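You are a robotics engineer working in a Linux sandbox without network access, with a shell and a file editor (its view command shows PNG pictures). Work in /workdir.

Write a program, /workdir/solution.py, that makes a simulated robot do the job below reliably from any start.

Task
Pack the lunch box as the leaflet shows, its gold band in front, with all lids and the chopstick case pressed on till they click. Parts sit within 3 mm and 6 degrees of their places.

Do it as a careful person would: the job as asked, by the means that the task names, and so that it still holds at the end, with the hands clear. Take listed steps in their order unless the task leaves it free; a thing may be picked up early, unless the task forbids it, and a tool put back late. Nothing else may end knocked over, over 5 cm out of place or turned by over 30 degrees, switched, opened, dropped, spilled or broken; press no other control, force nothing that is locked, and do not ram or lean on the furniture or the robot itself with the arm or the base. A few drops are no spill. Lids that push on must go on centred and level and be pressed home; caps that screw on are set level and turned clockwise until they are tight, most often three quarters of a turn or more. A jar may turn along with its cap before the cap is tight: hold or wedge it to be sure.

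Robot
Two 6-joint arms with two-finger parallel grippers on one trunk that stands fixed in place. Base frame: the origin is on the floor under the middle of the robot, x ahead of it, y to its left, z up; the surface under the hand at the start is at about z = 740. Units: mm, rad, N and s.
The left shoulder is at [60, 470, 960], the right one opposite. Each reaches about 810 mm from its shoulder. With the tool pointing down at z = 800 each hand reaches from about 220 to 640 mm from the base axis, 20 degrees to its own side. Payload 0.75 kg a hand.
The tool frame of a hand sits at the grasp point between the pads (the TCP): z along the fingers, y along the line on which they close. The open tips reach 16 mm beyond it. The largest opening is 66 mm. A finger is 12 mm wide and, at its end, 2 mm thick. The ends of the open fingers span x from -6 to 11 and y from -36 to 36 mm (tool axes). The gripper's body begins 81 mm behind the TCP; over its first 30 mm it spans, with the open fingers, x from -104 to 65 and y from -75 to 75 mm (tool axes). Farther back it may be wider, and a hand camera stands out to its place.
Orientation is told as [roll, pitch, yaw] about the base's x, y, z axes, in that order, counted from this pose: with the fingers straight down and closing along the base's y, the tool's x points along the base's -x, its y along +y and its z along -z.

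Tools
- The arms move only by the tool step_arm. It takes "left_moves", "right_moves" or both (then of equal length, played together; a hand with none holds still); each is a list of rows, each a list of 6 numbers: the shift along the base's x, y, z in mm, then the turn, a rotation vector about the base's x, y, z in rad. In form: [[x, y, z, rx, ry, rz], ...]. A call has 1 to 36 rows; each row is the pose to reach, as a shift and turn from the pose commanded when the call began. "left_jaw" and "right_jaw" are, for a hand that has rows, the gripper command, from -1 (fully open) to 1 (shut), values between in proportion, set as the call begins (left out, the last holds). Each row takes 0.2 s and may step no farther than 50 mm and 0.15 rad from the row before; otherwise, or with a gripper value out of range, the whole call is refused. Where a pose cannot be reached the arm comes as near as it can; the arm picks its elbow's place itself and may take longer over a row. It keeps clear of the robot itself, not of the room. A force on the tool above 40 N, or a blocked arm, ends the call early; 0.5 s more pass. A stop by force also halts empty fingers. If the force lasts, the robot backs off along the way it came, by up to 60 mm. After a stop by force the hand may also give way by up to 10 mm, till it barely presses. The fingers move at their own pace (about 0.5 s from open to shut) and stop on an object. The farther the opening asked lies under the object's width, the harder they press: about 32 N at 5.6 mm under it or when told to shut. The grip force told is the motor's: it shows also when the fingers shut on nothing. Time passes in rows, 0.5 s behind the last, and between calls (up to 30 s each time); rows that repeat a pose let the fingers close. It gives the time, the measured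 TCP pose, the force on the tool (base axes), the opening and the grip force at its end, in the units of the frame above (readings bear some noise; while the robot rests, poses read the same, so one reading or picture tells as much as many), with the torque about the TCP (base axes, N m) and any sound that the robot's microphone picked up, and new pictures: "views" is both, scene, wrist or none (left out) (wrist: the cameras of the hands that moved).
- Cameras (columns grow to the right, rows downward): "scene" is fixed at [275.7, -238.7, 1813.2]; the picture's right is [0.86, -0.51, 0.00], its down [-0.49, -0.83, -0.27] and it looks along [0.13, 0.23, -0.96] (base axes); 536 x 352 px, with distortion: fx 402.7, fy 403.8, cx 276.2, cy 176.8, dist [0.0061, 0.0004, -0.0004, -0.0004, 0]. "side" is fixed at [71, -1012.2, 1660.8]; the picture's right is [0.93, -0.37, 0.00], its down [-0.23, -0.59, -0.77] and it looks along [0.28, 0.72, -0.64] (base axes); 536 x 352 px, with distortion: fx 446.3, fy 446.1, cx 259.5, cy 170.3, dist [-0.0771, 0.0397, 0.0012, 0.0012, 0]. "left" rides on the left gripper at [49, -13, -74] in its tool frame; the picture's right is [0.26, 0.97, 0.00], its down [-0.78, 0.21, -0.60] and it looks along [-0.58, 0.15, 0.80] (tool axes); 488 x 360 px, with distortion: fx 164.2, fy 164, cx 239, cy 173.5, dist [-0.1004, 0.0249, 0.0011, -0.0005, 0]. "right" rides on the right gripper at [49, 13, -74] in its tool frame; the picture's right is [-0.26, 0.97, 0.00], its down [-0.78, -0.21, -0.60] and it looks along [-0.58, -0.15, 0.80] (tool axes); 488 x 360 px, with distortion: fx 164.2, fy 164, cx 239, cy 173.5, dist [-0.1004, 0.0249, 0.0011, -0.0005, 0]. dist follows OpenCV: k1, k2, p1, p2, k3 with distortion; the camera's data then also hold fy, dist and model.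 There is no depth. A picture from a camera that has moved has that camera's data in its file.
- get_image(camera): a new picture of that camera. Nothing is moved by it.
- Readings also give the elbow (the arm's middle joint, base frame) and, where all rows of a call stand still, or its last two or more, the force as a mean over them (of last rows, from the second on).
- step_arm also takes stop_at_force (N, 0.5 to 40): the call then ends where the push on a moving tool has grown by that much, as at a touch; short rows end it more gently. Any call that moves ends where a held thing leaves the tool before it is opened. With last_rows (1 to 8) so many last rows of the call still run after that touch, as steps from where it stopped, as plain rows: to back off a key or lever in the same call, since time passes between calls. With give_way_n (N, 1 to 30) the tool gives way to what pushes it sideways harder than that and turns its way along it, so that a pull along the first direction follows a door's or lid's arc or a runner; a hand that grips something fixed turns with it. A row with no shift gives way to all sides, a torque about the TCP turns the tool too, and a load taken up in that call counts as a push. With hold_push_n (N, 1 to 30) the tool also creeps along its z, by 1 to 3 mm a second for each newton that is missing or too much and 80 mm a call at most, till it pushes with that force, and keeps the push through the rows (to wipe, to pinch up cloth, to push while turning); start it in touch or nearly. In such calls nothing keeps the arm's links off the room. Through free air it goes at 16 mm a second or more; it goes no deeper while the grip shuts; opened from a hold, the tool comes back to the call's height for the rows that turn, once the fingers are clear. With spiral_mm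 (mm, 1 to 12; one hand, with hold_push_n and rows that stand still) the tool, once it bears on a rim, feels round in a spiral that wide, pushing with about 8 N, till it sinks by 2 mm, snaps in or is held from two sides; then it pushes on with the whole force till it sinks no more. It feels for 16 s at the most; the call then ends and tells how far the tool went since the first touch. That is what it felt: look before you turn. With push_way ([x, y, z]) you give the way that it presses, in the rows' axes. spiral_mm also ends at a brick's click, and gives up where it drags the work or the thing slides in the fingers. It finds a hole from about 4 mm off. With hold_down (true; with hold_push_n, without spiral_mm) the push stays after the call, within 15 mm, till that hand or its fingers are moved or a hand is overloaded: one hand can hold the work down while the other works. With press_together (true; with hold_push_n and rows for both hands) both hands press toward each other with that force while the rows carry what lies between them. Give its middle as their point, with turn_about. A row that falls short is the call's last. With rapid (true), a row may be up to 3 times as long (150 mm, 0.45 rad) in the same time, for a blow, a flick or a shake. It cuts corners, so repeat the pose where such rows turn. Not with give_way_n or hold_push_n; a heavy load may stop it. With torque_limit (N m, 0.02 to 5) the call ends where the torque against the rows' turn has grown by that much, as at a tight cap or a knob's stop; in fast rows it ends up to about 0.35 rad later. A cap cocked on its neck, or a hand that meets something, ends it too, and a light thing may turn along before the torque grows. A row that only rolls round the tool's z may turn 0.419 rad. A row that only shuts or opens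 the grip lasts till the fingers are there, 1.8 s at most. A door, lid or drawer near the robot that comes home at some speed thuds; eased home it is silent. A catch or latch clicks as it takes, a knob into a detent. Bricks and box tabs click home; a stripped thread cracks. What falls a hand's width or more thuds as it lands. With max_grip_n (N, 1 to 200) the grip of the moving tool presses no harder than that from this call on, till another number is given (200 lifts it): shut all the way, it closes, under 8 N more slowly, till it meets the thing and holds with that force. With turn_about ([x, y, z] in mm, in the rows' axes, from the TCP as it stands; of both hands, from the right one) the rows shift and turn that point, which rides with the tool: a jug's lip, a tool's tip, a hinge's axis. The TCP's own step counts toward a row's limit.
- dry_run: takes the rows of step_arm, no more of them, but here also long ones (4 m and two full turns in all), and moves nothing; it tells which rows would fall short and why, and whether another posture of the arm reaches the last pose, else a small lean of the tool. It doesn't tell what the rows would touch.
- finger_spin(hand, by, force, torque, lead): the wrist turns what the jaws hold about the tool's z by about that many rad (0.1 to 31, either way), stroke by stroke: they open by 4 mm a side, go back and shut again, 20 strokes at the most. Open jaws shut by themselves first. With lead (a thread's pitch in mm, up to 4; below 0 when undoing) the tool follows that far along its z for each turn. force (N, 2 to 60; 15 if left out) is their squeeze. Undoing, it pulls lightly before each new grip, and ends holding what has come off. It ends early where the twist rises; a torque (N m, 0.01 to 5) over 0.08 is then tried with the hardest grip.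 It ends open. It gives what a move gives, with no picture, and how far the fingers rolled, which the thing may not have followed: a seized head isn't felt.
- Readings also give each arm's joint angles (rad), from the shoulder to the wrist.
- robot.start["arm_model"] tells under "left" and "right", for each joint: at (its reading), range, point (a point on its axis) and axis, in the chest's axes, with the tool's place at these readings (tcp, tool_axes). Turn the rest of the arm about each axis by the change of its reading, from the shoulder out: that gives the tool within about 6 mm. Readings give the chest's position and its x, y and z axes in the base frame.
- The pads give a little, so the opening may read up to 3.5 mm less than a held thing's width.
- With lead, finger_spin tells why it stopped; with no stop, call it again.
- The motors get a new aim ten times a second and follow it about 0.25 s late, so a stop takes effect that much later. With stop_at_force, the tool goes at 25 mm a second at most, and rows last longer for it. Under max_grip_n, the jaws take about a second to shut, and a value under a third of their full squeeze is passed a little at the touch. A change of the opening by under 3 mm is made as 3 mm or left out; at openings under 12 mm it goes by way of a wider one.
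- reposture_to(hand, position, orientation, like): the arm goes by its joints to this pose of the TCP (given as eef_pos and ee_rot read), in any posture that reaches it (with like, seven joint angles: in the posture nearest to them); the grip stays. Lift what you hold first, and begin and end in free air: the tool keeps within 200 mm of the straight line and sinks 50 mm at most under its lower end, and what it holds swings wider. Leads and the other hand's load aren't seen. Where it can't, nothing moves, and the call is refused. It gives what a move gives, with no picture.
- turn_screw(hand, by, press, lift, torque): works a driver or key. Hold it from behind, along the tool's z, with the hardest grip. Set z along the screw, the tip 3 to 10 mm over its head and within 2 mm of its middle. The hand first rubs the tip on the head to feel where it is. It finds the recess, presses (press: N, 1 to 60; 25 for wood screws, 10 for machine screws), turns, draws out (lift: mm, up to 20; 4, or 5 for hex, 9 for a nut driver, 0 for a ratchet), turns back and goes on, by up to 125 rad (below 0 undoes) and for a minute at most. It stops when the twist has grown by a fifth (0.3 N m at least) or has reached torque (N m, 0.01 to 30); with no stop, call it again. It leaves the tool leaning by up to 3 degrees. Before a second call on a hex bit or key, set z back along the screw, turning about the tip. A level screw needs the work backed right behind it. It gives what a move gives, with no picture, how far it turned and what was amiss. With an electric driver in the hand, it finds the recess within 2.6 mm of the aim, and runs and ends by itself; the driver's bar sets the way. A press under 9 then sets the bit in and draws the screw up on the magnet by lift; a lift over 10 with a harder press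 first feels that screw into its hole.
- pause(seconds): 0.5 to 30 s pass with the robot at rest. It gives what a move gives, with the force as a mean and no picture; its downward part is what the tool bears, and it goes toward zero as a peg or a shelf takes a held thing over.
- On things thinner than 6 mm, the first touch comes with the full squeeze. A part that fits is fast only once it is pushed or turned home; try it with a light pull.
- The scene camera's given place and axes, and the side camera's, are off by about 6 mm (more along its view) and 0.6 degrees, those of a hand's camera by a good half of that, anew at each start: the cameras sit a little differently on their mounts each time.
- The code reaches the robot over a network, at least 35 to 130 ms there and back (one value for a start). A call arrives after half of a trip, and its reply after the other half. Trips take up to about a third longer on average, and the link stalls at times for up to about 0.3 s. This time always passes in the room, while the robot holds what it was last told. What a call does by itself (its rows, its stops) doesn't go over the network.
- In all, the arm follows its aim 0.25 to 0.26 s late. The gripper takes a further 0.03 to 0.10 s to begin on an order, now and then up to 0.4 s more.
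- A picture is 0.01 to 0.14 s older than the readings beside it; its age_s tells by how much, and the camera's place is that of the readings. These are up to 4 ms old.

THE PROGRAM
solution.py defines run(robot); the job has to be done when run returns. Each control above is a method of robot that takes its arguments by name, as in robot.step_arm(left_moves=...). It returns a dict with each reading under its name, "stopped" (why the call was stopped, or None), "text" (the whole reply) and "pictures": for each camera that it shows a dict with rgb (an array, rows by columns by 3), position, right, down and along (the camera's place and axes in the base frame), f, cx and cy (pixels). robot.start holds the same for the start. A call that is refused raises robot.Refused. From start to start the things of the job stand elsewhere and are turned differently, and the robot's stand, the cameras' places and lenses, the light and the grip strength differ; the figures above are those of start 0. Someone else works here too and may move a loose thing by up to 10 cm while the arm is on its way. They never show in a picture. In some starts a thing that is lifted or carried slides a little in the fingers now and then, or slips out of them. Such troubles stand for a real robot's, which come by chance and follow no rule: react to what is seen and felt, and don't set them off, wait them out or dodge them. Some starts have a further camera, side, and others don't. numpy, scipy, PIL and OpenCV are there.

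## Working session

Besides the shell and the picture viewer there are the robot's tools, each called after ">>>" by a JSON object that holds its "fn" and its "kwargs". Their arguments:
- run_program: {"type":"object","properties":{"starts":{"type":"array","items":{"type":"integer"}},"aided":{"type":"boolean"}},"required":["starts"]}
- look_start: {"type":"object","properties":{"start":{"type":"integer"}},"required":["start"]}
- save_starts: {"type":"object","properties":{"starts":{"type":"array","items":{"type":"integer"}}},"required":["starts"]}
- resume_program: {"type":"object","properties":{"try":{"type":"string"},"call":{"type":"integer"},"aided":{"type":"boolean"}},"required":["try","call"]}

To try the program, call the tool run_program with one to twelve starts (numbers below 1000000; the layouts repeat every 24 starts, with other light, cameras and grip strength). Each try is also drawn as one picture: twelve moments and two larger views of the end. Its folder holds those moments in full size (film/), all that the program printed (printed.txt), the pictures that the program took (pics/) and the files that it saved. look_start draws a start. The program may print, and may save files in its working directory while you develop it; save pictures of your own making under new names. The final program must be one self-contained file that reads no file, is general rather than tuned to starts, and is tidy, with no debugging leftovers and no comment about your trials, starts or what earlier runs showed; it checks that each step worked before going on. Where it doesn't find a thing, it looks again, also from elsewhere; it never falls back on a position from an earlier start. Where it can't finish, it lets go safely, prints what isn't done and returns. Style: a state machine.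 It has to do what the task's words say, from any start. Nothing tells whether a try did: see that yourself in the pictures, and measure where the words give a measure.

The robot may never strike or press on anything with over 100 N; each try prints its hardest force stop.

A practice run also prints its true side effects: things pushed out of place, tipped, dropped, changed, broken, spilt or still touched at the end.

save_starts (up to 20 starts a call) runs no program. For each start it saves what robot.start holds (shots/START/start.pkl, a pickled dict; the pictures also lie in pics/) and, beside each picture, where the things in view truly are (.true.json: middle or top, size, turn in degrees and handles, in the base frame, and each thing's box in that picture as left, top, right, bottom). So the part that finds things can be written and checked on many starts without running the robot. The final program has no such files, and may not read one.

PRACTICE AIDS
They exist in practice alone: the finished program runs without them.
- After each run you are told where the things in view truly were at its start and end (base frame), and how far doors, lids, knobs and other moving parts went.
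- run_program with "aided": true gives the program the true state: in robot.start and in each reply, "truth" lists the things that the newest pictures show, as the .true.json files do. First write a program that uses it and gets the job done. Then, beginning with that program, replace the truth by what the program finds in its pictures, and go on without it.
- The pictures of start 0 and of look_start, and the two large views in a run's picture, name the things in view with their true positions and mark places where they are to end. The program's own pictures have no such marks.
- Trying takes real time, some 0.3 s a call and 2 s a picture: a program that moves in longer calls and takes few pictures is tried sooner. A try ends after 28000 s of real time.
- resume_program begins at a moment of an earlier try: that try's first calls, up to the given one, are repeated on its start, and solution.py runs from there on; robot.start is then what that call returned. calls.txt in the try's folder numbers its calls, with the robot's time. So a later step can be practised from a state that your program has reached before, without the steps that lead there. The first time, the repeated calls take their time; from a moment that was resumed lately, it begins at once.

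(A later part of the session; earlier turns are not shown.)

```bash
cd /workdir; cat src/h_fallen.py
```

```text
# ---------------------------------------------------------------- parts that have fallen, and may lie any way up

# Places of the camera for a look at a point from all round: above it, back from it and beside it.
ALL_ROUND = np.array([(245, 30, 0), (155, 0, 0), (155, 110, 0), (155, 30, 110), (155, -70, 0), (155, 30, -110)], float)
HAND_OVER = 18.0                                    # the effort of passing a part from hand to hand
LODGED = 22.0                                       # the effort from which a part is first drawn out of its corner
BODIES = {LONG_DIVIDER: block(LONG_DIVIDER.size), SHORT_DIVIDER: block(SHORT_DIVIDER.size),
          CROQUETTE: CROQUETTE.corners, CHICKEN: CHICKEN.corners, RICE: lathe((21.6, 0), (21.6, 23)),
          CUP: lathe((17.5, 0), (20.5, 28)), CUP_LID: lathe((22.7, 0.3), (22.7, 9.7)), BOX_LID: BOX_LID.corners,
          CASE: np.vstack([CASE.corners, CASE.corners * [1, 1, -1] + 18 * UP])}


def middle_of(kind):
    return (BODIES[kind].min(0) + BODIES[kind].max(0)) / 2


def rolled(kind, pose, angle):
    """A part's pose, turned about its length."""
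    middle, roll = middle_of(kind), turn([angle, 0, 0])
    return compose(pose, (middle - roll @ middle, roll))


def is_nori(view):
    warm, cool = (cv2.GaussianBlur(hue, (0, 0), 0.8) for hue in view.hues())
    return ramp(view.colours().max(0), 0.6, 0.45) * ramp(warm, 0.08, -0.1) * ramp(cool, -0.05, -0.3)


def body_sights(kind, view):
    """A whole part's silhouette in this view; where a flank may not stand out, also the rim of the end in view."""
    body = BODIES[kind]

    def silhouette(eye):
        return kind.outline(eye) if kind is BOX_LID else hull_outline(body, eye, 2.5 if kind.round else 5.0)

    def flank(eye):
        """The silhouette, but for where it runs along the end that the eye sees."""
        outline = silhouette(eye)
        on_end = abs(outline[:, 0, 2] - np.clip(eye[2], 0, kind.size[2])) <= 0.1
        return outline[~on_end] if abs(eye[2] - 11) > 30 else outline

    def rim(radius, height):
        """The outline of a circle on the top or on the underside, for an eye on that side."""
        way = 1 if height else -1
        return lambda eye: hull_outline(lathe((radius, height)), eye)[:None if way * (eye[2] - height) > 22 else 0]
    light = np.log(view.colours().mean(0) + 0.25)
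    if kind is CUP:
        return [Sight(view, light, silhouette, sense="steps"), Sight(view, light, rim(17.5, 0), sense="steps"),
                Sight(view, rim_light(view), rim(19.9, 28), sense="peaks")]
    if kind is RICE:
        ends = [Sight(view, light, rim(20.9, height)) for height in (0, 23)]
        return [Sight(view, 0.3 * is_nori(view) - light, flank)] + ends
    if kind is CUP_LID:
        ends = [Sight(view, greenness(view), rim(23.2, height)) for height in (0, 10)]
        return [Sight(view, is_green(view), silhouette)] + ends
    return [Sight(view, kind.edges(view), silhouette)]


def fit_body(kind, sights, pose, across, turned, reaches=(12, 8, 5, 3)):
    spread = np.r_[across * np.ones(3), turned, turned, 1e-3 if kind.round else turned]
    roughness = 0.9 if kind is RICE else max(kind.roughness, 0.5)
    return fit_outline(sights, pose, spread, np.maximum(reaches, 3 * roughness), 0.04, roughness, middle_of(kind))


def refit_body(kind, view, pose, across, turned):
    """A part's pose as this view corrects it, if it clearly shows the part about there."""
    fit = fit_body(kind, body_sights(kind, view), pose, across, turned, (16, 10, 6, 4, 3))
    say('  refit', difference(fit.pose, pose) * [1, 1, 1, 57, 57, 57], round(fit.support, 2), fit.count) #dbg
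    return fit.pose if fit.support > 0.45 and fit.count >= 12 else pose


def tumbles(kind):
    """Turns from which a fit finds every way that a part can lie, but for which end is up."""
    if kind.round:
        rings = [(0.0, [0]), (0.8, range(0, 12, 2)), (1.57, range(6))] + [(np.pi, [0])] * (kind is CUP)
        return [rot_z(step * np.pi / 6) @ rot_y(tilt) for tilt, steps in rings for step in steps]
    rolls = np.arange(4) * np.pi / 4 if kind.slots else (0.0, 0.3, -0.3)
    return [rot_y(pitch) @ turn([roll, 0, 0]) for roll in rolls for pitch in (0.0, 0.22, -0.22)]


def shade(image, view, pose, points):
    return sample(image, view.project(apply(pose, points))).mean()


def shows_top(part, view, pose):
    """Whether the end of a round part that faces this view, as its top would in this pose, is its top."""
    kind, height = part.kind, part.kind.size[2]
    if kind is CUP:
        return shade(ramp(view.hues()[0], 0.3, 0.5), view, pose, lathe((4, height - 3), (9, height - 3))) > 0.3
    if kind is CUP_LID:
        groove = cv2.morphologyEx(np.log(view.colours()[1] + 0.02), cv2.MORPH_BLACKHAT,
                                  cv2.getStructuringElement(cv2.MORPH_ELLIPSE, (9, 9)))
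        rings = [sample(groove, view.project(apply(pose, lathe((radius, height)))))
                 for radius in np.arange(17.0, 21.1, 0.5)]
        say('  groove', np.median(np.max(rings, 0))) #dbg
        return np.median(np.max(rings, 0)) < 0.065
    return not part.skins or any(
        fit_skin(kind, skin, view, pose, False)[0] > max(fit_skin(kind, skin[::-1].copy(), view, pose, False)[0], 0.6)
        for skin in part.skins)


def right_way_up(part, views, pose):
    """A fitted pose, turned over if the views show that its top is on the other side."""
    kind, both = part.kind, (pose, rolled(part.kind, pose, np.pi))
    if kind.slots:
        notch = np.array([[0.0, 0.0, z] for z in np.arange(28.0, 43.0) - 25 * (kind is SHORT_DIVIDER)])
        return min(both, key=lambda pose: sum(shade(redness(view), view, pose, notch) for view in views))
    if not kind.round:
        return max((rolled(kind, pose, step * np.pi / 2) for step in range(4)), key=lambda pose: pose[1][2, 2])
    centre = apply(pose, middle_of(kind))

    def facing(option):
        view, pose = option
        ray = view.camera[0] - centre
        return pose[1][:, 2] @ ray / length(ray) - length(ray) / 1000
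    options = sorted(itertools.product(views, both), key=facing, reverse=True)
    level = flat_pose(*centre - middle_of(kind))
    if kind.edible and not (kind is RICE and abs(pose[1][2, 2]) < 0.9):
        top = max(views, key=lambda view: facing((view, level)))
        if shows_top(part, top, level):
            return level if kind is CHICKEN else max(both, key=lambda pose: pose[1][2, 2])
    for view, pose in options[:3 if kind.edible else 1]:
        if shows_top(part, view, pose):
            return pose
    return rolled(kind, options[0][1], np.pi)


def hide_walls(scene, view, point):
    """Leave out of a view the box's walls and the dividers that stand between it and this point."""
    dividers = [(part.pose, part.kind.size, False) for part in scene.parts if part.kind.slots and part.packed]
    for pose, size, _ in sides(scene.box, BOX, WALL) + dividers:
        if apply(inverse(pose), [view.camera[0], point])[:, np.argmin(size)].prod() < 0:
            view.hide(apply(pose, block(size)), view.hidden, margin=1)


def locate_fallen(scene, part, views, spot, span):
    """How well, and in what pose, these views most clearly show a part that lies any way up, within span of a spot."""
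    kind, middle, low, high = part.kind, middle_of(part.kind), spot - span, spot + span
    others = [other for other in scene.parts if other is not part and other is not scene.lid]
    for view, other in itertools.product(views, others):
        if other.kind.colour is kind.colour:
            view.hide(apply(other.pose, BODIES[other.kind]), view.hidden, margin=1)
    twins = [(other.pose[0], 22.0) for other in others if other.kind is kind]
    features = {CUP: (whiteness, is_kimchi), RICE: (is_white, is_nori)}.get(kind, (kind.colour,))
    sizes = [(34, 34)] if kind.round else [kind.patch[:2]] + [(kind.size[0], 40)] * kind.slots
    cues = list(itertools.product(features, sizes)) + [(is_filling, FILLING)] * (kind is RICE)
    spots = [found for (feature, size), height in itertools.product(cues, (12.0, 35.0, 65.0))
             for _, found in search(views, feature, size, TABLE + height, low, high, kind.round, twins)[:3]]
    spots += [flat_pose(*spot, TABLE + 15)] * kind.round
    sights = [sight for view in views for sight in body_sights(kind, view)]
    middles = np.array([apply(other.pose, middle_of(other.kind)) for other in others if other.kind.round])

    def worth(fit):
        centre, lowest = apply(fit.pose, middle), apply(fit.pose, BODIES[kind])[:, 2].min()
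        if lowest < TABLE - 5 or np.linalg.norm(middles - centre, axis=1).min() < 12:
            return 0.0
        alone = kind.round and np.linalg.norm((middles - centre)[:, :2], axis=1).min() > 40
        hovers = alone and scene.ground(part, centre) + 9 < lowest < TABLE + BOX[2] - 10
        return (0.7 if hovers else 1.0) * fit.support * fit.count / (fit.count + 25)
    starts = [(point - heading @ tumble @ middle, heading @ tumble)
              for point, heading in spots for tumble in tumbles(kind)]
    fits = [fit_body(kind, sights, start, 15.0, 0.5) for start in starts]
    if not fits:
        return 0.0, None
    best = max(fits, key=worth)
    steps = np.vstack([np.eye(6), -np.eye(6)]) * [6, 6, 6, 0.2, 0.2, 0.2]
    for pose in (best.pose, rolled(kind, best.pose, np.pi))[:1 + (kind is CUP)]:
        fits += [fit_body(kind, sights, nudged(pose, step), 8.0, 0.3, (8, 5, 3, 2)) for step in steps]
    best = max(fits, key=worth)
    if kind.round:
        centre = apply(best.pose, middle)
        level = flat_pose(*centre[:2], scene.ground(part, centre))
        for pose in (level, rolled(kind, level, np.pi))[:1 + (kind is CUP)]:
            fit = fit_body(kind, sights, pose, np.array([3.0, 3.0, 0.3]), 1e-3, (5, 3, 2))
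            say('  level', round(worth(fit), 2), round(worth(best), 2)) #dbg
            best = fit if worth(fit) > worth(best) - 0.08 else best
    extra['spots'] = spots #dbg
    pose = right_way_up(part, views, best.pose)
    return worth(best), raised(pose, max(TABLE - apply(pose, BODIES[kind])[:, 2].min(), 0.0))


def loose_grips(kind, pose):
    """(effort, width, the tool's pose in the part's frame) for each way to hold a part that lies in this pose."""
    pinches = [(side * np.eye(3)[1], kind.pinch[0]) for side in (1, -1)]
    if kind.round:
        pinches = [(rot_z(yaw)[:, 0], kind.pinch[0]) for yaw in np.radians(np.arange(0, 360, 15))]
    if kind.slots or kind in (RICE, CUP_LID):
        pinches += [(side * UP, kind.size[2]) for side in (1, -1)]
    offsets = (20, -20, 40, -40, 60, -60, 75, -75) if kind.slots else (0,)
    found = []
    for (closing, width), lean, offset in itertools.product(pinches, np.radians(np.arange(-40, 51, 10)), offsets):
        down = -pose[1][2] + (pose[1][2] @ closing) * closing
        if length(down) > 0.7:
            tool = np.array([np.cross(closing, down) / length(down), closing, down / length(down)]).T @ rot_y(lean)
            effort = (np.arccos(np.clip(-pose[1][2] @ tool[:, 2], -1, 1)) / 0.3) ** 2 + (offset / 40) ** 2
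            point = middle_of(kind) + [offset, 0, 0]
            found += [(effort + more, width, backed((point - tool @ PAD, tool), back))
                      for back, more in ((0.0, 0.0), (2.5, 0.3), (6.0, 1.0), (12.0, -0.5), (18.0, 0.7))
                      if back < min(7, 0.4 * kind.size[2]) or width < 24 and kind is not CASE]
    return sorted(found, key=FIRST)


def hand_gap(grips, widths):
    """The least distance between two hands with these poses and openings."""
    gaps = []
    for one, other in ((0, 1), (1, 0)):
        points = apply(compose(inverse(grips[one]), grips[other]), hand_points(widths[other]))
        gaps.append(np.maximum([-104, -75, -280] - points, points - [65, 75, -81]).max(1).min() - 8)
    return min(*gaps, cdist(*(apply(grip, hand_points(width)) for grip, width in zip(grips, widths))).min())


def aside(arm, tool):
    """Where a hand waits before and after it meets the other in this pose."""
    return backed(tool, 70.0)[0] + [0, 70.0 * arm.sign, 0], tool[1]


def plan_meeting(arms, grips):
    """The pose in the air in which the left and the right hand can best have these grips on a part, if any."""
    across = Rotation.align_vectors([[0, 1, 0]], [grips[1][1][:, 2] - grips[0][1][:, 2]])[0].as_matrix()
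    best = (10.0, None)
    for yaw, pitch, *point in itertools.product((0, 0.4, -0.4, 0.8, -0.8), np.arange(18) * np.pi / 9,
                                                (400, 480, 560), (0, 90, -90), (950, 1020)):
        pose = np.array(point, float), rot_z(yaw) @ rot_y(pitch) @ across
        tools = [(arm, compose(pose, grip)) for arm, grip in zip(arms, grips)]
        if all(tool[1][2, 2] < 0.2 and arm.margin(tool, np.pi) > best[0] for arm, tool in tools):
            margin = min(arm.margin(stop, np.pi)
                         for arm, tool in tools for stop in (tool, backed(tool, 70.0), aside(arm, tool)))
            best = max(best, (margin, pose), key=FIRST)
    say('  meeting', round(best[0])) #dbg
    return best[1]


def plan_rescue(arms, part, pose, places, solids):
    """How to stand a part that lies in this pose at one of these places: with one hand if it can be, else with both.

    The fingers may push other parts a little aside, but no wall.  Grips like those already tried there are shunned.
    """
    kind, walls = part.kind, [solid for solid in solids if min(solid[1][:2]) < 5]
    yaws = np.radians(np.arange(0, 360, 30 if kind.round else 180))
    goals = [(0.0, compose(place, flat_pose(0, 0, 0, yaw))) for place in places for yaw in yaws]

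    def taking(arm, effort, width, grip):
        tool = compose(pose, grip)
        if clearance(apply(tool, hand_points(width)), walls) < -1.0:
            return Transfer()
        effort += 2.5 * easiest(arm, grip, [(0.0, pose)], solids, width, 8.0, -4.5)[0]
        effort += sum(4 * (tool[1][:, 1] @ tried[1][:, 1]) ** 8 * (1 + max(tool[1][:, 2] @ tried[1][:, 2], 0) ** 40)
                      for tried in part.rescues if distance(tool, tried) < 30)
        return Transfer(effort, arm, grip, pose, width=width)

    def putting(arm, width, grip):
        lean = np.arccos(np.clip(-grip[1][2, 2], -1, 1))
        if width != kind.pinch[0] or lean > (0.9 if kind.round else 0.55):
            return Transfer()
        effort, goal = easiest(arm, grip, goals, solids, width, 4.0)
        return Transfer(effort + (lean / (0.3 if kind.round else 0.15)) ** 2, arm, grip, goal, goal, width=width)
    takes = sorted((taking(arm, *option) for option in loose_grips(kind, pose) for arm in arms), key=EFFORT)
    best = Transfer(HAND_OVER + takes[0].effort)
    for take in itertools.takewhile(lambda take: take.effort < best.effort, takes):
        put = putting(take.arm, take.width, take.grip)
        best = min(best, replace(put, effort=take.effort + put.effort, start=pose), key=EFFORT)
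    if best.arm is not None or best.effort == np.inf:
        return best
    puts = [putting(arm, width, grip) for _, width, grip in loose_grips(kind, flat_pose(0, 0, 0))[:100] for arm in arms]
    pairs = [(take, put) for take in takes[:30] for put in puts
             if take.arm is not put.arm and take.effort + put.effort < np.inf]
    clear = (pair for pair in sorted(pairs, key=lambda pair: pair[0].effort + pair[1].effort)
             if hand_gap([hand.grip for hand in pair], [min(hand.width + 20, OPEN) for hand in pair]) > 9)
    for take, put in itertools.islice(clear, 40):
        meeting = plan_meeting(arms, [hand.grip for hand in sorted((take, put), key=lambda hand: -hand.arm.sign)])
        if meeting is not None:
            return replace(take, goal=meeting, onward=put)
    return Transfer()


def plan_dislodge(scene, arms, kind, pose):
    """How the shut fingertips can draw a part that lies in this pose toward the middle of its compartment."""
    middle, body = apply(pose, middle_of(kind)), apply(pose, BODIES[kind])
    top = body[:, 2].max()
    spot = np.r_[body[body[:, 2] > top - 8, :2].mean(0), top]
    quarter = np.sign(apply(inverse(scene.box), middle)) * BOX / 4
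    way = (apply(scene.box, quarter) - middle) * [1, 1, 0]
    for arm in arms:
        tool = pointing(arm, spot)
        if tool is not None:
            return Transfer(LODGED, arm, compose(inverse(pose), tool), pose, (pose[0] + way, pose[1]))
    return Transfer()
```

```bash
cd /workdir; sed -n 1,480p src/i_job.py
```

```text
# ---------------------------------------------------------------- the job

SURVEY = {"left": ((300, 80), (330, 290), (560, 250)), "right": ((300, -130), (300, -380), (540, -330))}


def is_bare(view, spot):
    """Whether the view shows no part at this spot of the tray."""
    pixels = view.project(spot + lathe((5, 0), (12, 0)))
    shares = [sample(colour(view), pixels).mean() for colour in (is_yellow, is_kimchi, is_brown, is_green)]
    return sample(view.colours().max(0), pixels).min() > 0.25 and max(shares) < 0.15


def shows_whole_box(view, box):
    """Whether the view shows enough to tell the box's length from its width; a corner alone fits either way."""
    return view.shows(view.project(footprint(raised(box, BOX[2]), BOX + 30))).mean() > 0.72


def flaw_of(part, off, slack):
    """What is amiss with a part that has this pose in its place's frame, if anything.

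    slack is how far a small part may be off: less than is allowed, since measuring has its errors too.
    """
    kind = part.kind
    if kind.snaps and not part.clicked:
        return "is not clicked home"
    shift = abs(off[0][1]) if kind.slots else length(off[0][:2])
    turned = 0.0 if kind in (CUP, CUP_LID) else abs(wrap(yaw_of(off), 2 * np.pi if kind.edible else np.pi))
    if shift > (slack if kind.round else 3.0) or turned > 0.05 + slack / 80:
        return f"is {shift:.1f} mm and {np.degrees(turned):.0f} degrees off its place"
    return None


class Job:
    """The state machine: each state is a method that gives the next."""

    def __init__(self, robot):
        self.robot = robot
        self.arms = [Arm(robot, "left"), Arm(robot, "right")]
        self.arm = self.arms[0]                     # the one at work
        self.scene = self.station = None
        self.part = self.plan = None                # the part in work, and how it is moved
        self.lie = self.seat = None                 # that move's start and goal, in the frames that they go with
        self.box_ready = self.goal_checked = self.taken = False
        self.slides = self.stops = self.reviews = 0

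    def run(self):
        state = self.survey
        state = getattr(self, 'resume', state) #dbg
        while state is not None:
            say('STATE', state.__name__, self.part.kind.name if self.part else '') #dbg
            remember(self, state) #dbg
            try:
                state = state()
            except Stopped:
                state = self.recover
            except (Failed, self.robot.Refused) as failure:
                print(f"Giving up: {failure}.")
                say('FAILED', failure) #dbg
                state = self.finish

    @property
    def start(self):
        """The pose from which the part in work is taken, as that part was last seen."""
        return compose(self.part.pose, self.lie)

    @property
    def goal(self):
        """The pose in which it is put down, as the box or the part under it was last seen."""
        return compose(self.plan.base.pose if self.plan.base else self.scene.box, self.seat)

    @property
    def held_point(self):
        """The held part's origin, in the tool's axes."""
        return inverse(self.plan.grip)[0]

    def flaw(self, part, slack):
        return flaw_of(part, compose(inverse(self.scene.place_of(part)), part.pose), slack)

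    # ---- moving

    def use(self, arm):
        """Get the other hand out of this one's way."""
        for other in self.arms:
            if other is not arm and distance(other.pose, rest_pose(other)) > 20:
                self.arm = other
                travel(other, rest_pose(other))
        self.arm = arm

    def above(self, tool, grip=None, room=10.0):
        """A tool pose raised till the hand, and the part that it has by this grip, clear all that stands about."""
        lowest = apply(tool, hand_points(OPEN))[:, 2].min()
        if grip is not None:
            lowest = min(lowest, apply(compose(tool, inverse(grip)), block(self.part.kind.size))[:, 2].min())
            lowest -= self.part.place[0][2] * self.part.clicked
        return raised(tool, self.scene.top([self.part]) + room - lowest)

    def nearest_first(self, point):
        """The arms, with an empty hand before a full one and otherwise the nearer first."""
        return sorted(self.arms, key=lambda arm: (arm.shut, length(point - arm.shoulder)))

    def holding(self):
        """Whether the part that has been taken is still between the fingers."""
        return self.taken and self.plan.holds

    def close_on(self, plan, pose, force):
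        """Shut a plan's hand on the part that has this pose, and note where the pads have it; tells whether they do."""
        arm, closing = plan.arm, plan.grip[1][:, 1]
        arm.grip(0, force, rows=9)
        say('gripped', arm.width, arm.reply[arm.side + '_grip_force'], difference(arm.pose, compose(pose, plan.grip)) * [1, 1, 1, 100, 100, 100]) #dbg
        off = apply(inverse(pose), apply(arm.pose, PAD)) - apply(plan.grip, PAD)
        plan.grip = plan.grip[0] + off - (off @ closing) * closing, plan.grip[1]
        arm.clicked = False
        return plan.holds and (self.part.kind.edible or -3.5 < arm.width - plan.width < 3)

    def let_go(self, width):
        """Open the fingers to this width, and draw the hand straight up."""
        arm = self.arm
        tool, self.taken = arm.pose, False
        arm.grip(width, rows=4)
        arm.move(raised(tool, 22), pace=7)
        arm.move(self.above(tool, room=25.0), pace=20)
        arm.grip(OPEN)

    def drag(self, grip, path):
        """Pinch a wall from above, slide its owner through these poses and let go; tells whether there was a wall."""
        arm, tools = self.arm, [compose(pose, grip) for pose in path]
        arm.settle(raised(tools[0], 30), within=2.0)
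        arm.move(tools[0], pace=10)
        arm.grip(0, rows=5)
        held = arm.width > 0.7
        say('wall', arm.width) #dbg
        if held:
            arm.move(*tools[1:], pace=14)
            arm.move(nudged(tools[-1], np.clip(difference(tools[-1], arm.pose), -8, 8) * [1, 1, 0, 0, 0, 1]), pace=5)
        self.let_go(18)
        return held

    def touch(self, arm, spots, clear):
        """Correct the heights read by touching one of these spots that a look shows clear; tells whether one was."""
        self.use(arm)
        for spot in sorted(spots, key=lambda point: length(point - arm.shoulder)):
            pose = pointing(arm, spot)
            if pose is None:
                continue
            travel(arm, raised(pose, 62))
            if not clear(arm.look(), spot):
                say('not clear', spot) #dbg
                continue
            arm.grip(0)
            arm.settle(raised(pose, 50), within=2.0)
            arm.move(raised(pose, 5), pace=7)
            arm.sink(11, 7.0, step=2.0)
            gap = apply(arm.pose, TIP + [[5, 0, 0], [-5, 0, 0]])[:, 2].min() - spot[2]
            say('level', arm.side, round(gap, 2), spot) #dbg
            if abs(gap) < 5:
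                arm.level(spot, gap)
            arm.move(raised(pose, 70))
            arm.grip(OPEN)
            return True
        return False

    # ---- looking

    def look_over(self, arm, point, height=300.0, roll=0.0, back=30.0):
        self.use(arm)
        travel(arm, view_pose(arm, point, height, back, roll=roll))
        return arm.look()

    def look_close(self, arm, part):
        """A view from straight above a part, as near as the hand can safely come."""
        self.use(arm)
        travel(arm, self.above(view_pose(arm, part.pose[0], 160.0), room=14.0))
        return arm.look()

    def look_across(self, arm):
        """A view from over the box's middle, with its length across the picture."""
        box = self.scene.box
        toward = arm.shoulder - box[0]
        roll = wrap(yaw_of(box) + np.pi / 2 - np.arctan2(toward[1], toward[0]), np.pi)
        return self.look_over(arm, box[0], 260.0, roll, back=0.0)

    def look_round(self, point, scale):
        """Views of a point from all round, at this many times the nearest distance."""
        arm, views = self.nearest_first(point)[0], []
        self.use(arm)
        for height, back, across in scale * ALL_ROUND:
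            pose = view_pose(arm, point, point[2] - TABLE + height, back, across)
            travel(arm, max(pose, self.above(pose, room=30.0), key=lambda pose: pose[0][2]))
            views.append(arm.look())
        return views

    def see_box(self, view, spread=4.0, least=0.65):
        """Follow the box in this view; tells whether it is seen about where it was."""
        fit = fit_box(view, self.scene.box, [spread, spread, 0.4, 0.002, 0.002, spread / 150])
        say('box', view.arm.side, difference(fit.pose, self.scene.box)[[0, 1, 2, 5]] * [1, 1, 1, 100], round(fit.support, 2), fit.count, round(np.linalg.eigvalsh(fit.information[:2, :2])[0], 1)) #dbg
        if fit.support < least or fit.count < 16 or distance(fit.pose, self.scene.box) > 2 * spread + 3:
            return False
        self.scene.move_box(flat_pose(*fit.pose[0][:2], TABLE, yaw_of(fit.pose)))
        return True

    def see_part(self, part, view, spread=4.0, least=0.6):
        """Follow a part in this view, by its skin or else its outline; tells whether it is seen about where it was."""
        fit = fit_part(part.kind, [view], part.pose, (spread, 0.5, 0.003, spread / 100),
                       neighbours=self.scene.twins(part, part.pose))
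        say('part', part.kind.name, view.arm.side, difference(fit.pose, part.pose)[[0, 1, 2, 5]] * [1, 1, 1, 100], round(fit.support, 2), fit.count) #dbg
        if part.kind.slots or part.kind is RICE and beyond(part.pose[0], self.scene.tray, TRAY) < 0:
            least = 0.4         # a divider's side mirrors what is beside it, and the tray can glare as white as rice
        clear = min(fit.count / 15, fit.support / least) >= max(1 - 0.3 * part.overlooked, 0.3)
        pose = fit_skins(part, view, part.pose) or (fit.pose if clear else None)
        if pose is not None:
            self.scene.put(part, upright(part.kind, pose, part.pose[0][2]))
        return pose is not None

    def see_start(self, view, spread, least=0.6):
        """Follow the part that is to be taken, and the box if it lies in that; tells whether the plan still suits."""
        before = self.part.pose
        if self.scene.is_in_box(self.part):
            self.see_box(view, spread)
        return self.see_part(self.part, view, spread, least) and swivel(self.part.pose, before) < 0.15

    def see_contents(self, parts, views):
        """Measure parts against the box, as the mean over the views that show both; gives those that any does."""
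        scene, spots = self.scene, {}
        for view in views:
            for part in parts if self.see_box(view, 3.0) else ():
                if self.see_part(part, view, 3.0, least=0.5):
                    spots.setdefault(part, []).append(apply(inverse(scene.box), part.pose[0]))
        for part, seen in spots.items():
            say('spots', part.kind.name, *(s[:2] - (part.base or part).place[0][:2] for s in seen)) #dbg
            scene.put(part, (apply(scene.box, np.mean(seen, 0)), part.pose[1]))
        return list(spots)

    def see_neighbours(self, view):
        """Make sure of the small parts round the one in work; tells whether they all still stand where they stood."""
        for other in self.scene.parts:
            before = other.pose
            if (other.kind.round and other is not self.part and not self.scene.is_in_box(other)
                    and other.astray is None and distance(before, self.part.pose) < 160
                    and view.shows(view.project(apply(before, other.kind.corners))).mean() > 0.8
                    and not self.see_part(other, view, least=0.4)):
                self.find_part(other)
                if distance(other.pose, before) > 6:
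                    return False
        return True

    def see_held(self, view):
        """Measure the grip on the part in work, and leave that part out of the view."""
        plan, part, kind = self.plan, self.part, self.part.kind
        expected = compose(view.tool, inverse(plan.grip))
        if part.astray is None:
            pose = fit_skins(part, view, expected, held=True)
        else:
            pose = refit_body(kind, view, expected, 3.0, 0.12)
        match = 'skin' #dbg
        if pose is None:
            twins = self.scene.twins(part, expected) if kind is CUP_LID else ()
            fit = fit_held(kind, view, expected, apply(plan.grip, PAD), twins)
            pose = fit.pose if fit.support > 0.5 and fit.count >= 12 else expected
            match = round(fit.support, 2), fit.count #dbg
        say('held', difference(compose(inverse(expected), pose), flat_pose(0, 0, 0)) * [1, 1, 1, 100, 100, 100], match, view.width) #dbg
        plan.grip = compose(inverse(pose), view.tool)
        view.hide(apply(pose, block(CLIP if kind is BOX_LID else kind.size)), view.hidden)

    def see_goal(self, view, spread):
        """Follow what the held part is to go in or on; tells whether that is seen about where it was."""
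        base = self.plan.base
        if base is self.scene.lid:
            return self.see_part(base, view, spread)
        if beyond(self.goal[0], self.scene.box, BOX) > 0:
            return True
        seen = self.see_box(view, spread, 0.3 if self.part.kind is BOX_LID else 0.65)
        return (base is not None and self.see_part(base, view, 1.5 if seen else spread)) or seen

    def find_box(self):
        """Look for the box from above with either hand, each time where it last showed; once shut, for its lid."""
        lid = self.scene.lid
        if lid.clicked:
            view = self.look_across(self.nearest_first(lid.pose[0])[0])
            if self.see_part(lid, view, least=0.5) or self.find_part(lid):
                return
            raise Failed("the shut box is not found again")
        box, height = self.scene.box, 330.0
        for arm, roll in itertools.product(self.nearest_first(box[0]), (0.0, 0.0, 0.8, -0.8)):
            view = self.look_over(arm, box[0], height, roll * arm.sign)
            if box is self.scene.box and self.see_box(view):
                return
            guess, height = search_box(view, box[0][:2] - 300, box[0][:2] + 300), 390.0
            if guess is not None:
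                fit = fit_box(view, aligned(guess, self.scene.box), [15, 15, 1, 0.003, 0.003, 0.1], (16, 10, 6, 4, 2.5))
                say('box found', fit.pose[0], np.degrees(yaw_of(fit.pose)), round(fit.support, 2), shows_whole_box(view, fit.pose)) #dbg
                box = flat_pose(*fit.pose[0][:2], TABLE, yaw_of(fit.pose))
                if fit.support > 0.75 and shows_whole_box(view, box):
                    self.scene.move_box(box)
                    return
        raise Failed("the lunch box is not found again")

    def find_part(self, part):
        """Look for a part round where it was, then all over the table; tells whether it stands anywhere.

        What is glimpsed far from where it was counts only once a look from above bears it out.
        """
        scene, before, views = self.scene, part.pose, []
        near = [(self.nearest_first(before[0])[0], before[0], 150.0)]
        far = [(arm, np.r_[spot, TABLE], 600.0) for arm in self.arms for spot in SURVEY[arm.side]]
        for (arm, spot, span), slant in itertools.product(near + far, ((0.0, 30.0), (1.2, 130.0), (-1.2, 30.0))):
            views = views[-8:] + [self.look_over(arm, spot, 260.0, *slant)]
            low, high = np.maximum(before[0][:2] - span, WORK_LOW), np.minimum(before[0][:2] + span, WORK_HIGH)
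            pose = scene.locate(part, views, low, high)
            if pose is None:
                continue
            scene.put(part, (pose[0], before[1]) if part.kind.round else aligned(pose, before))
            if distance(pose, before) > 120:
                views.append(self.look_over(self.nearest_first(pose[0])[0], pose[0], 260.0, *slant))
                if not self.see_part(part, views[-1], least=0.55):
                    scene.put(part, before)
                    continue
            part.overlooked += distance(pose, before) < 7
            return True
        part.astray = before[0]
        return False

    def find_fallen(self, part):
        """The pose of a part that may lie any way up: round where it went astray, or else anywhere on the table."""
        kind, best = part.kind, (0.45, None)
        for spot in (part.astray[:2],) + SURVEY["left"] + SURVEY["right"]:
            views = self.look_round(np.r_[spot, TABLE + 15], 1.5)
            worth, pose = locate_fallen(self.scene, part, views, np.array(spot), 220.0)
            say('fallen?', round(worth, 2), pose and (pose[0], pose[1][:, 2])) #dbg
            if worth > 0.35:
                middle = apply(pose, middle_of(kind))
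                views = self.look_round(middle, 1.0 if kind.round else 1.5)
                if kind.round and beyond(middle, self.scene.box, BOX) < 0:
                    self.see_box(views[0], 8.0)
                    for view in views:
                        hide_walls(self.scene, view, middle)
                closer = locate_fallen(self.scene, part, views, middle[:2], max(kind.patch[:2]) / 2 + 45)
                say('FALLEN', kind.name, round(closer[0], 2), closer[1] and (closer[1][0], round(np.degrees(np.arccos(closer[1][1][2, 2]))))) #dbg
                best = max(best, closer, key=FIRST)
            if best[0] > (0.6 if kind in (CUP, RICE) else 0.5):
                break
        if best[1] is None:
            raise Failed(f"the {kind.name} is not found again")
        return best[1]

    # ---- states: getting ready

    def survey(self):
        """Calibrate the arms, and find all the parts."""
        for self.arm in self.arms:
            self.arm.restart()
            travel(self.arm, rest_pose(self.arm))
        box, views = calibrate_arms(self.arms)
        extra['cal'] = [(a.offset, a.mount, a.base) for a in self.arms]; extra['box'] = box #dbg
        scene = None
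        for height, roll, back in ((340.0, 0.0, 30.0), (280.0, 1.0, 110.0), (240.0, -1.0, -30.0)):
            views += [self.look_over(arm, np.r_[spot, TABLE], height, roll, back)
                      for arm in self.arms for spot in SURVEY[arm.side]]
            scene = scene or Scene(box, views)
            if scene.find_all(views):
                self.scene = scene
                return self.level_tray
        raise Failed("not all parts are found")

    def level_tray(self):
        tray = self.scene.tray
        self.touch(self.nearest_first(tray[0])[0], apply(tray, [[-34, 0, 4], [34, 0, 4]]), is_bare)
        return self.shift_tray if tray_is_in_the_way(self.scene, self.arms) else self.choose_station

    def shift_tray(self):
        """Draw the tray a little aside by its rim, and find its foods again."""
        scene = self.scene
        arm = self.nearest_first(scene.tray[0])[0]
        grip = min((pinching((1.5 - TRAY[0] / 2, 0, 10), yaw, 0) for yaw in (np.pi / 2, -np.pi / 2)),
                   key=lambda grip: strain(arm, compose(scene.tray, grip)))
        self.use(arm)
        arm.grip(24)
        travel(arm, raised(compose(scene.tray, grip), 45))
        if self.drag(grip, [scene.tray, compose(scene.tray, flat_pose(-TRAY_SHIFT, 0, 0))]):
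            scene.slide_tray(TRAY_SHIFT)
        view = self.look_over(arm, scene.tray[0], 280.0)
        for part in scene.of(CROQUETTE, CHICKEN, RICE):
            if not self.see_part(part, view):
                self.find_part(part)
        scene.place_supports()
        return self.choose_station

    def choose_station(self):
        self.station = plan_station(self.scene, self.arms)[1]
        if self.station is None:
            raise Failed("there is no room for the box within reach of both hands")
        return self.clear_way

    def clear_way(self):
        """Park the cups and their lids that stand where the box has to go."""
        path = plan_slide(self.scene, self.station)
        self.part = next((part for part in self.scene.of(CUP, CUP_LID) if part.pose[0][2] < TABLE + 2
                          and min(beyond(part.pose[0], box, BOX) for box in path) < 48), None)
        return self.approach if self.part else self.fetch_box

    def fetch_box(self):
        """Slide the box toward its station, held by a wall."""
        scene = self.scene
        self.slides += 1
        path = plan_slide(scene, self.station)
        arm, grip, count = plan_drag(scene, self.arms, path)
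        if self.slides > 8 or arm is None:
            raise Failed("the box cannot be brought within reach")
        self.use(arm)
        arm.grip(30)
        before = scene.box
        travel(arm, raised(compose(scene.box, grip), 45))
        if not self.see_box(arm.look()):
            self.find_box()
        if distance(scene.box, before) > 8 or swivel(scene.box, before) > 0.06:
            arm.grip(OPEN)
            return self.clear_way
        self.use(arm)
        travel(arm, raised(compose(scene.box, grip), 45), height=0.0)
        if self.drag(grip, [scene.box] + path[:count]):
            scene.move_box(path[count - 1])
        self.find_box()
        say('station error', difference(scene.box, self.station)[[0, 1, 5]] * [1, 1, 57]) #dbg
        there = distance(scene.box, self.station) < 4 + 2 * self.slides and swivel(scene.box, self.station) < 0.07
        return self.level_box if there else self.clear_way

    def level_box(self):
        """Touch the floor of the empty box with each hand."""
        scene = self.scene
        for arm in () if scene.parts[0].packed else sorted(self.arms, key=lambda arm: arm is not self.arm):
            spots = apply(scene.box, [[x, y, WALL] for x in (-55, 55) for y in (-30, 30)])
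            if not self.touch(arm, spots, lambda view, spot: self.see_box(view)):
                self.find_box()
                if distance(scene.box, self.station) > 20:
                    return self.clear_way
        self.box_ready = True
        return self.next_step

    # ---- states: one part after the other

    def next_step(self):
        if not self.box_ready:
            return self.clear_way if self.station else self.choose_station
        last, self.part = self.part, next((part for part in self.scene.parts if not part.packed), None)
        if self.part is self.scene.lid and last is not self.part and self.reviews < 3:
            return self.review
        return self.approach if self.part else self.finish

    def review(self):
        """Look into the box once more before it is shut; what no longer sits in its place is packed anew."""
        self.reviews += 1
        self.find_box()
        parts = [part for part in self.scene.parts[:-2] if part.kind is not CUP and part.flaw is None]
        seen = self.see_contents(parts, [self.look_across(arm) for arm in self.nearest_first(self.scene.box[0])])
        for part in parts:
            part.packed = part in seen and self.flaw(part, 2.0 + 0.15 * self.reviews) is None
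            say('REVIEW', part.kind.name, compose(inverse(self.scene.place_of(part)), part.pose)[0], part.packed) #dbg
        return self.next_step

    def choose_transfer(self):
        """Plan the next move of the part in work; tells whether there is one."""
        part, scene = self.part, self.scene
        goals = [scene.place_of(part)] if self.box_ready else parking(scene, part)
        plan, direct = plan_route(scene, self.arms, part, goals)
        if plan.arm is not None:
            self.adopt(plan, direct and self.box_ready)
        return plan.arm is not None

    def adopt(self, plan, final):
        """Make this the move of the part in work, tied to what it starts from and to what it ends on."""
        part, scene = self.part, self.scene
        self.plan, self.goal_checked, plan.final = plan, False, final
        if final and part.astray is None and self.is_all_but_there():
            plan.base = part
        elif final:
            plan.base = None if part.clicked else part.base
        elif beyond(plan.goal[0], scene.lid.pose, BOX_LID.size) < 0:
            plan.base = scene.lid
        self.lie = compose(inverse(part.pose), plan.start)
        self.seat = compose(inverse(plan.base.pose if plan.base else scene.box), plan.goal)
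        say('  short', plan.base is part, distance(plan.start, plan.goal), swivel(plan.start, plan.goal)) #dbg
```

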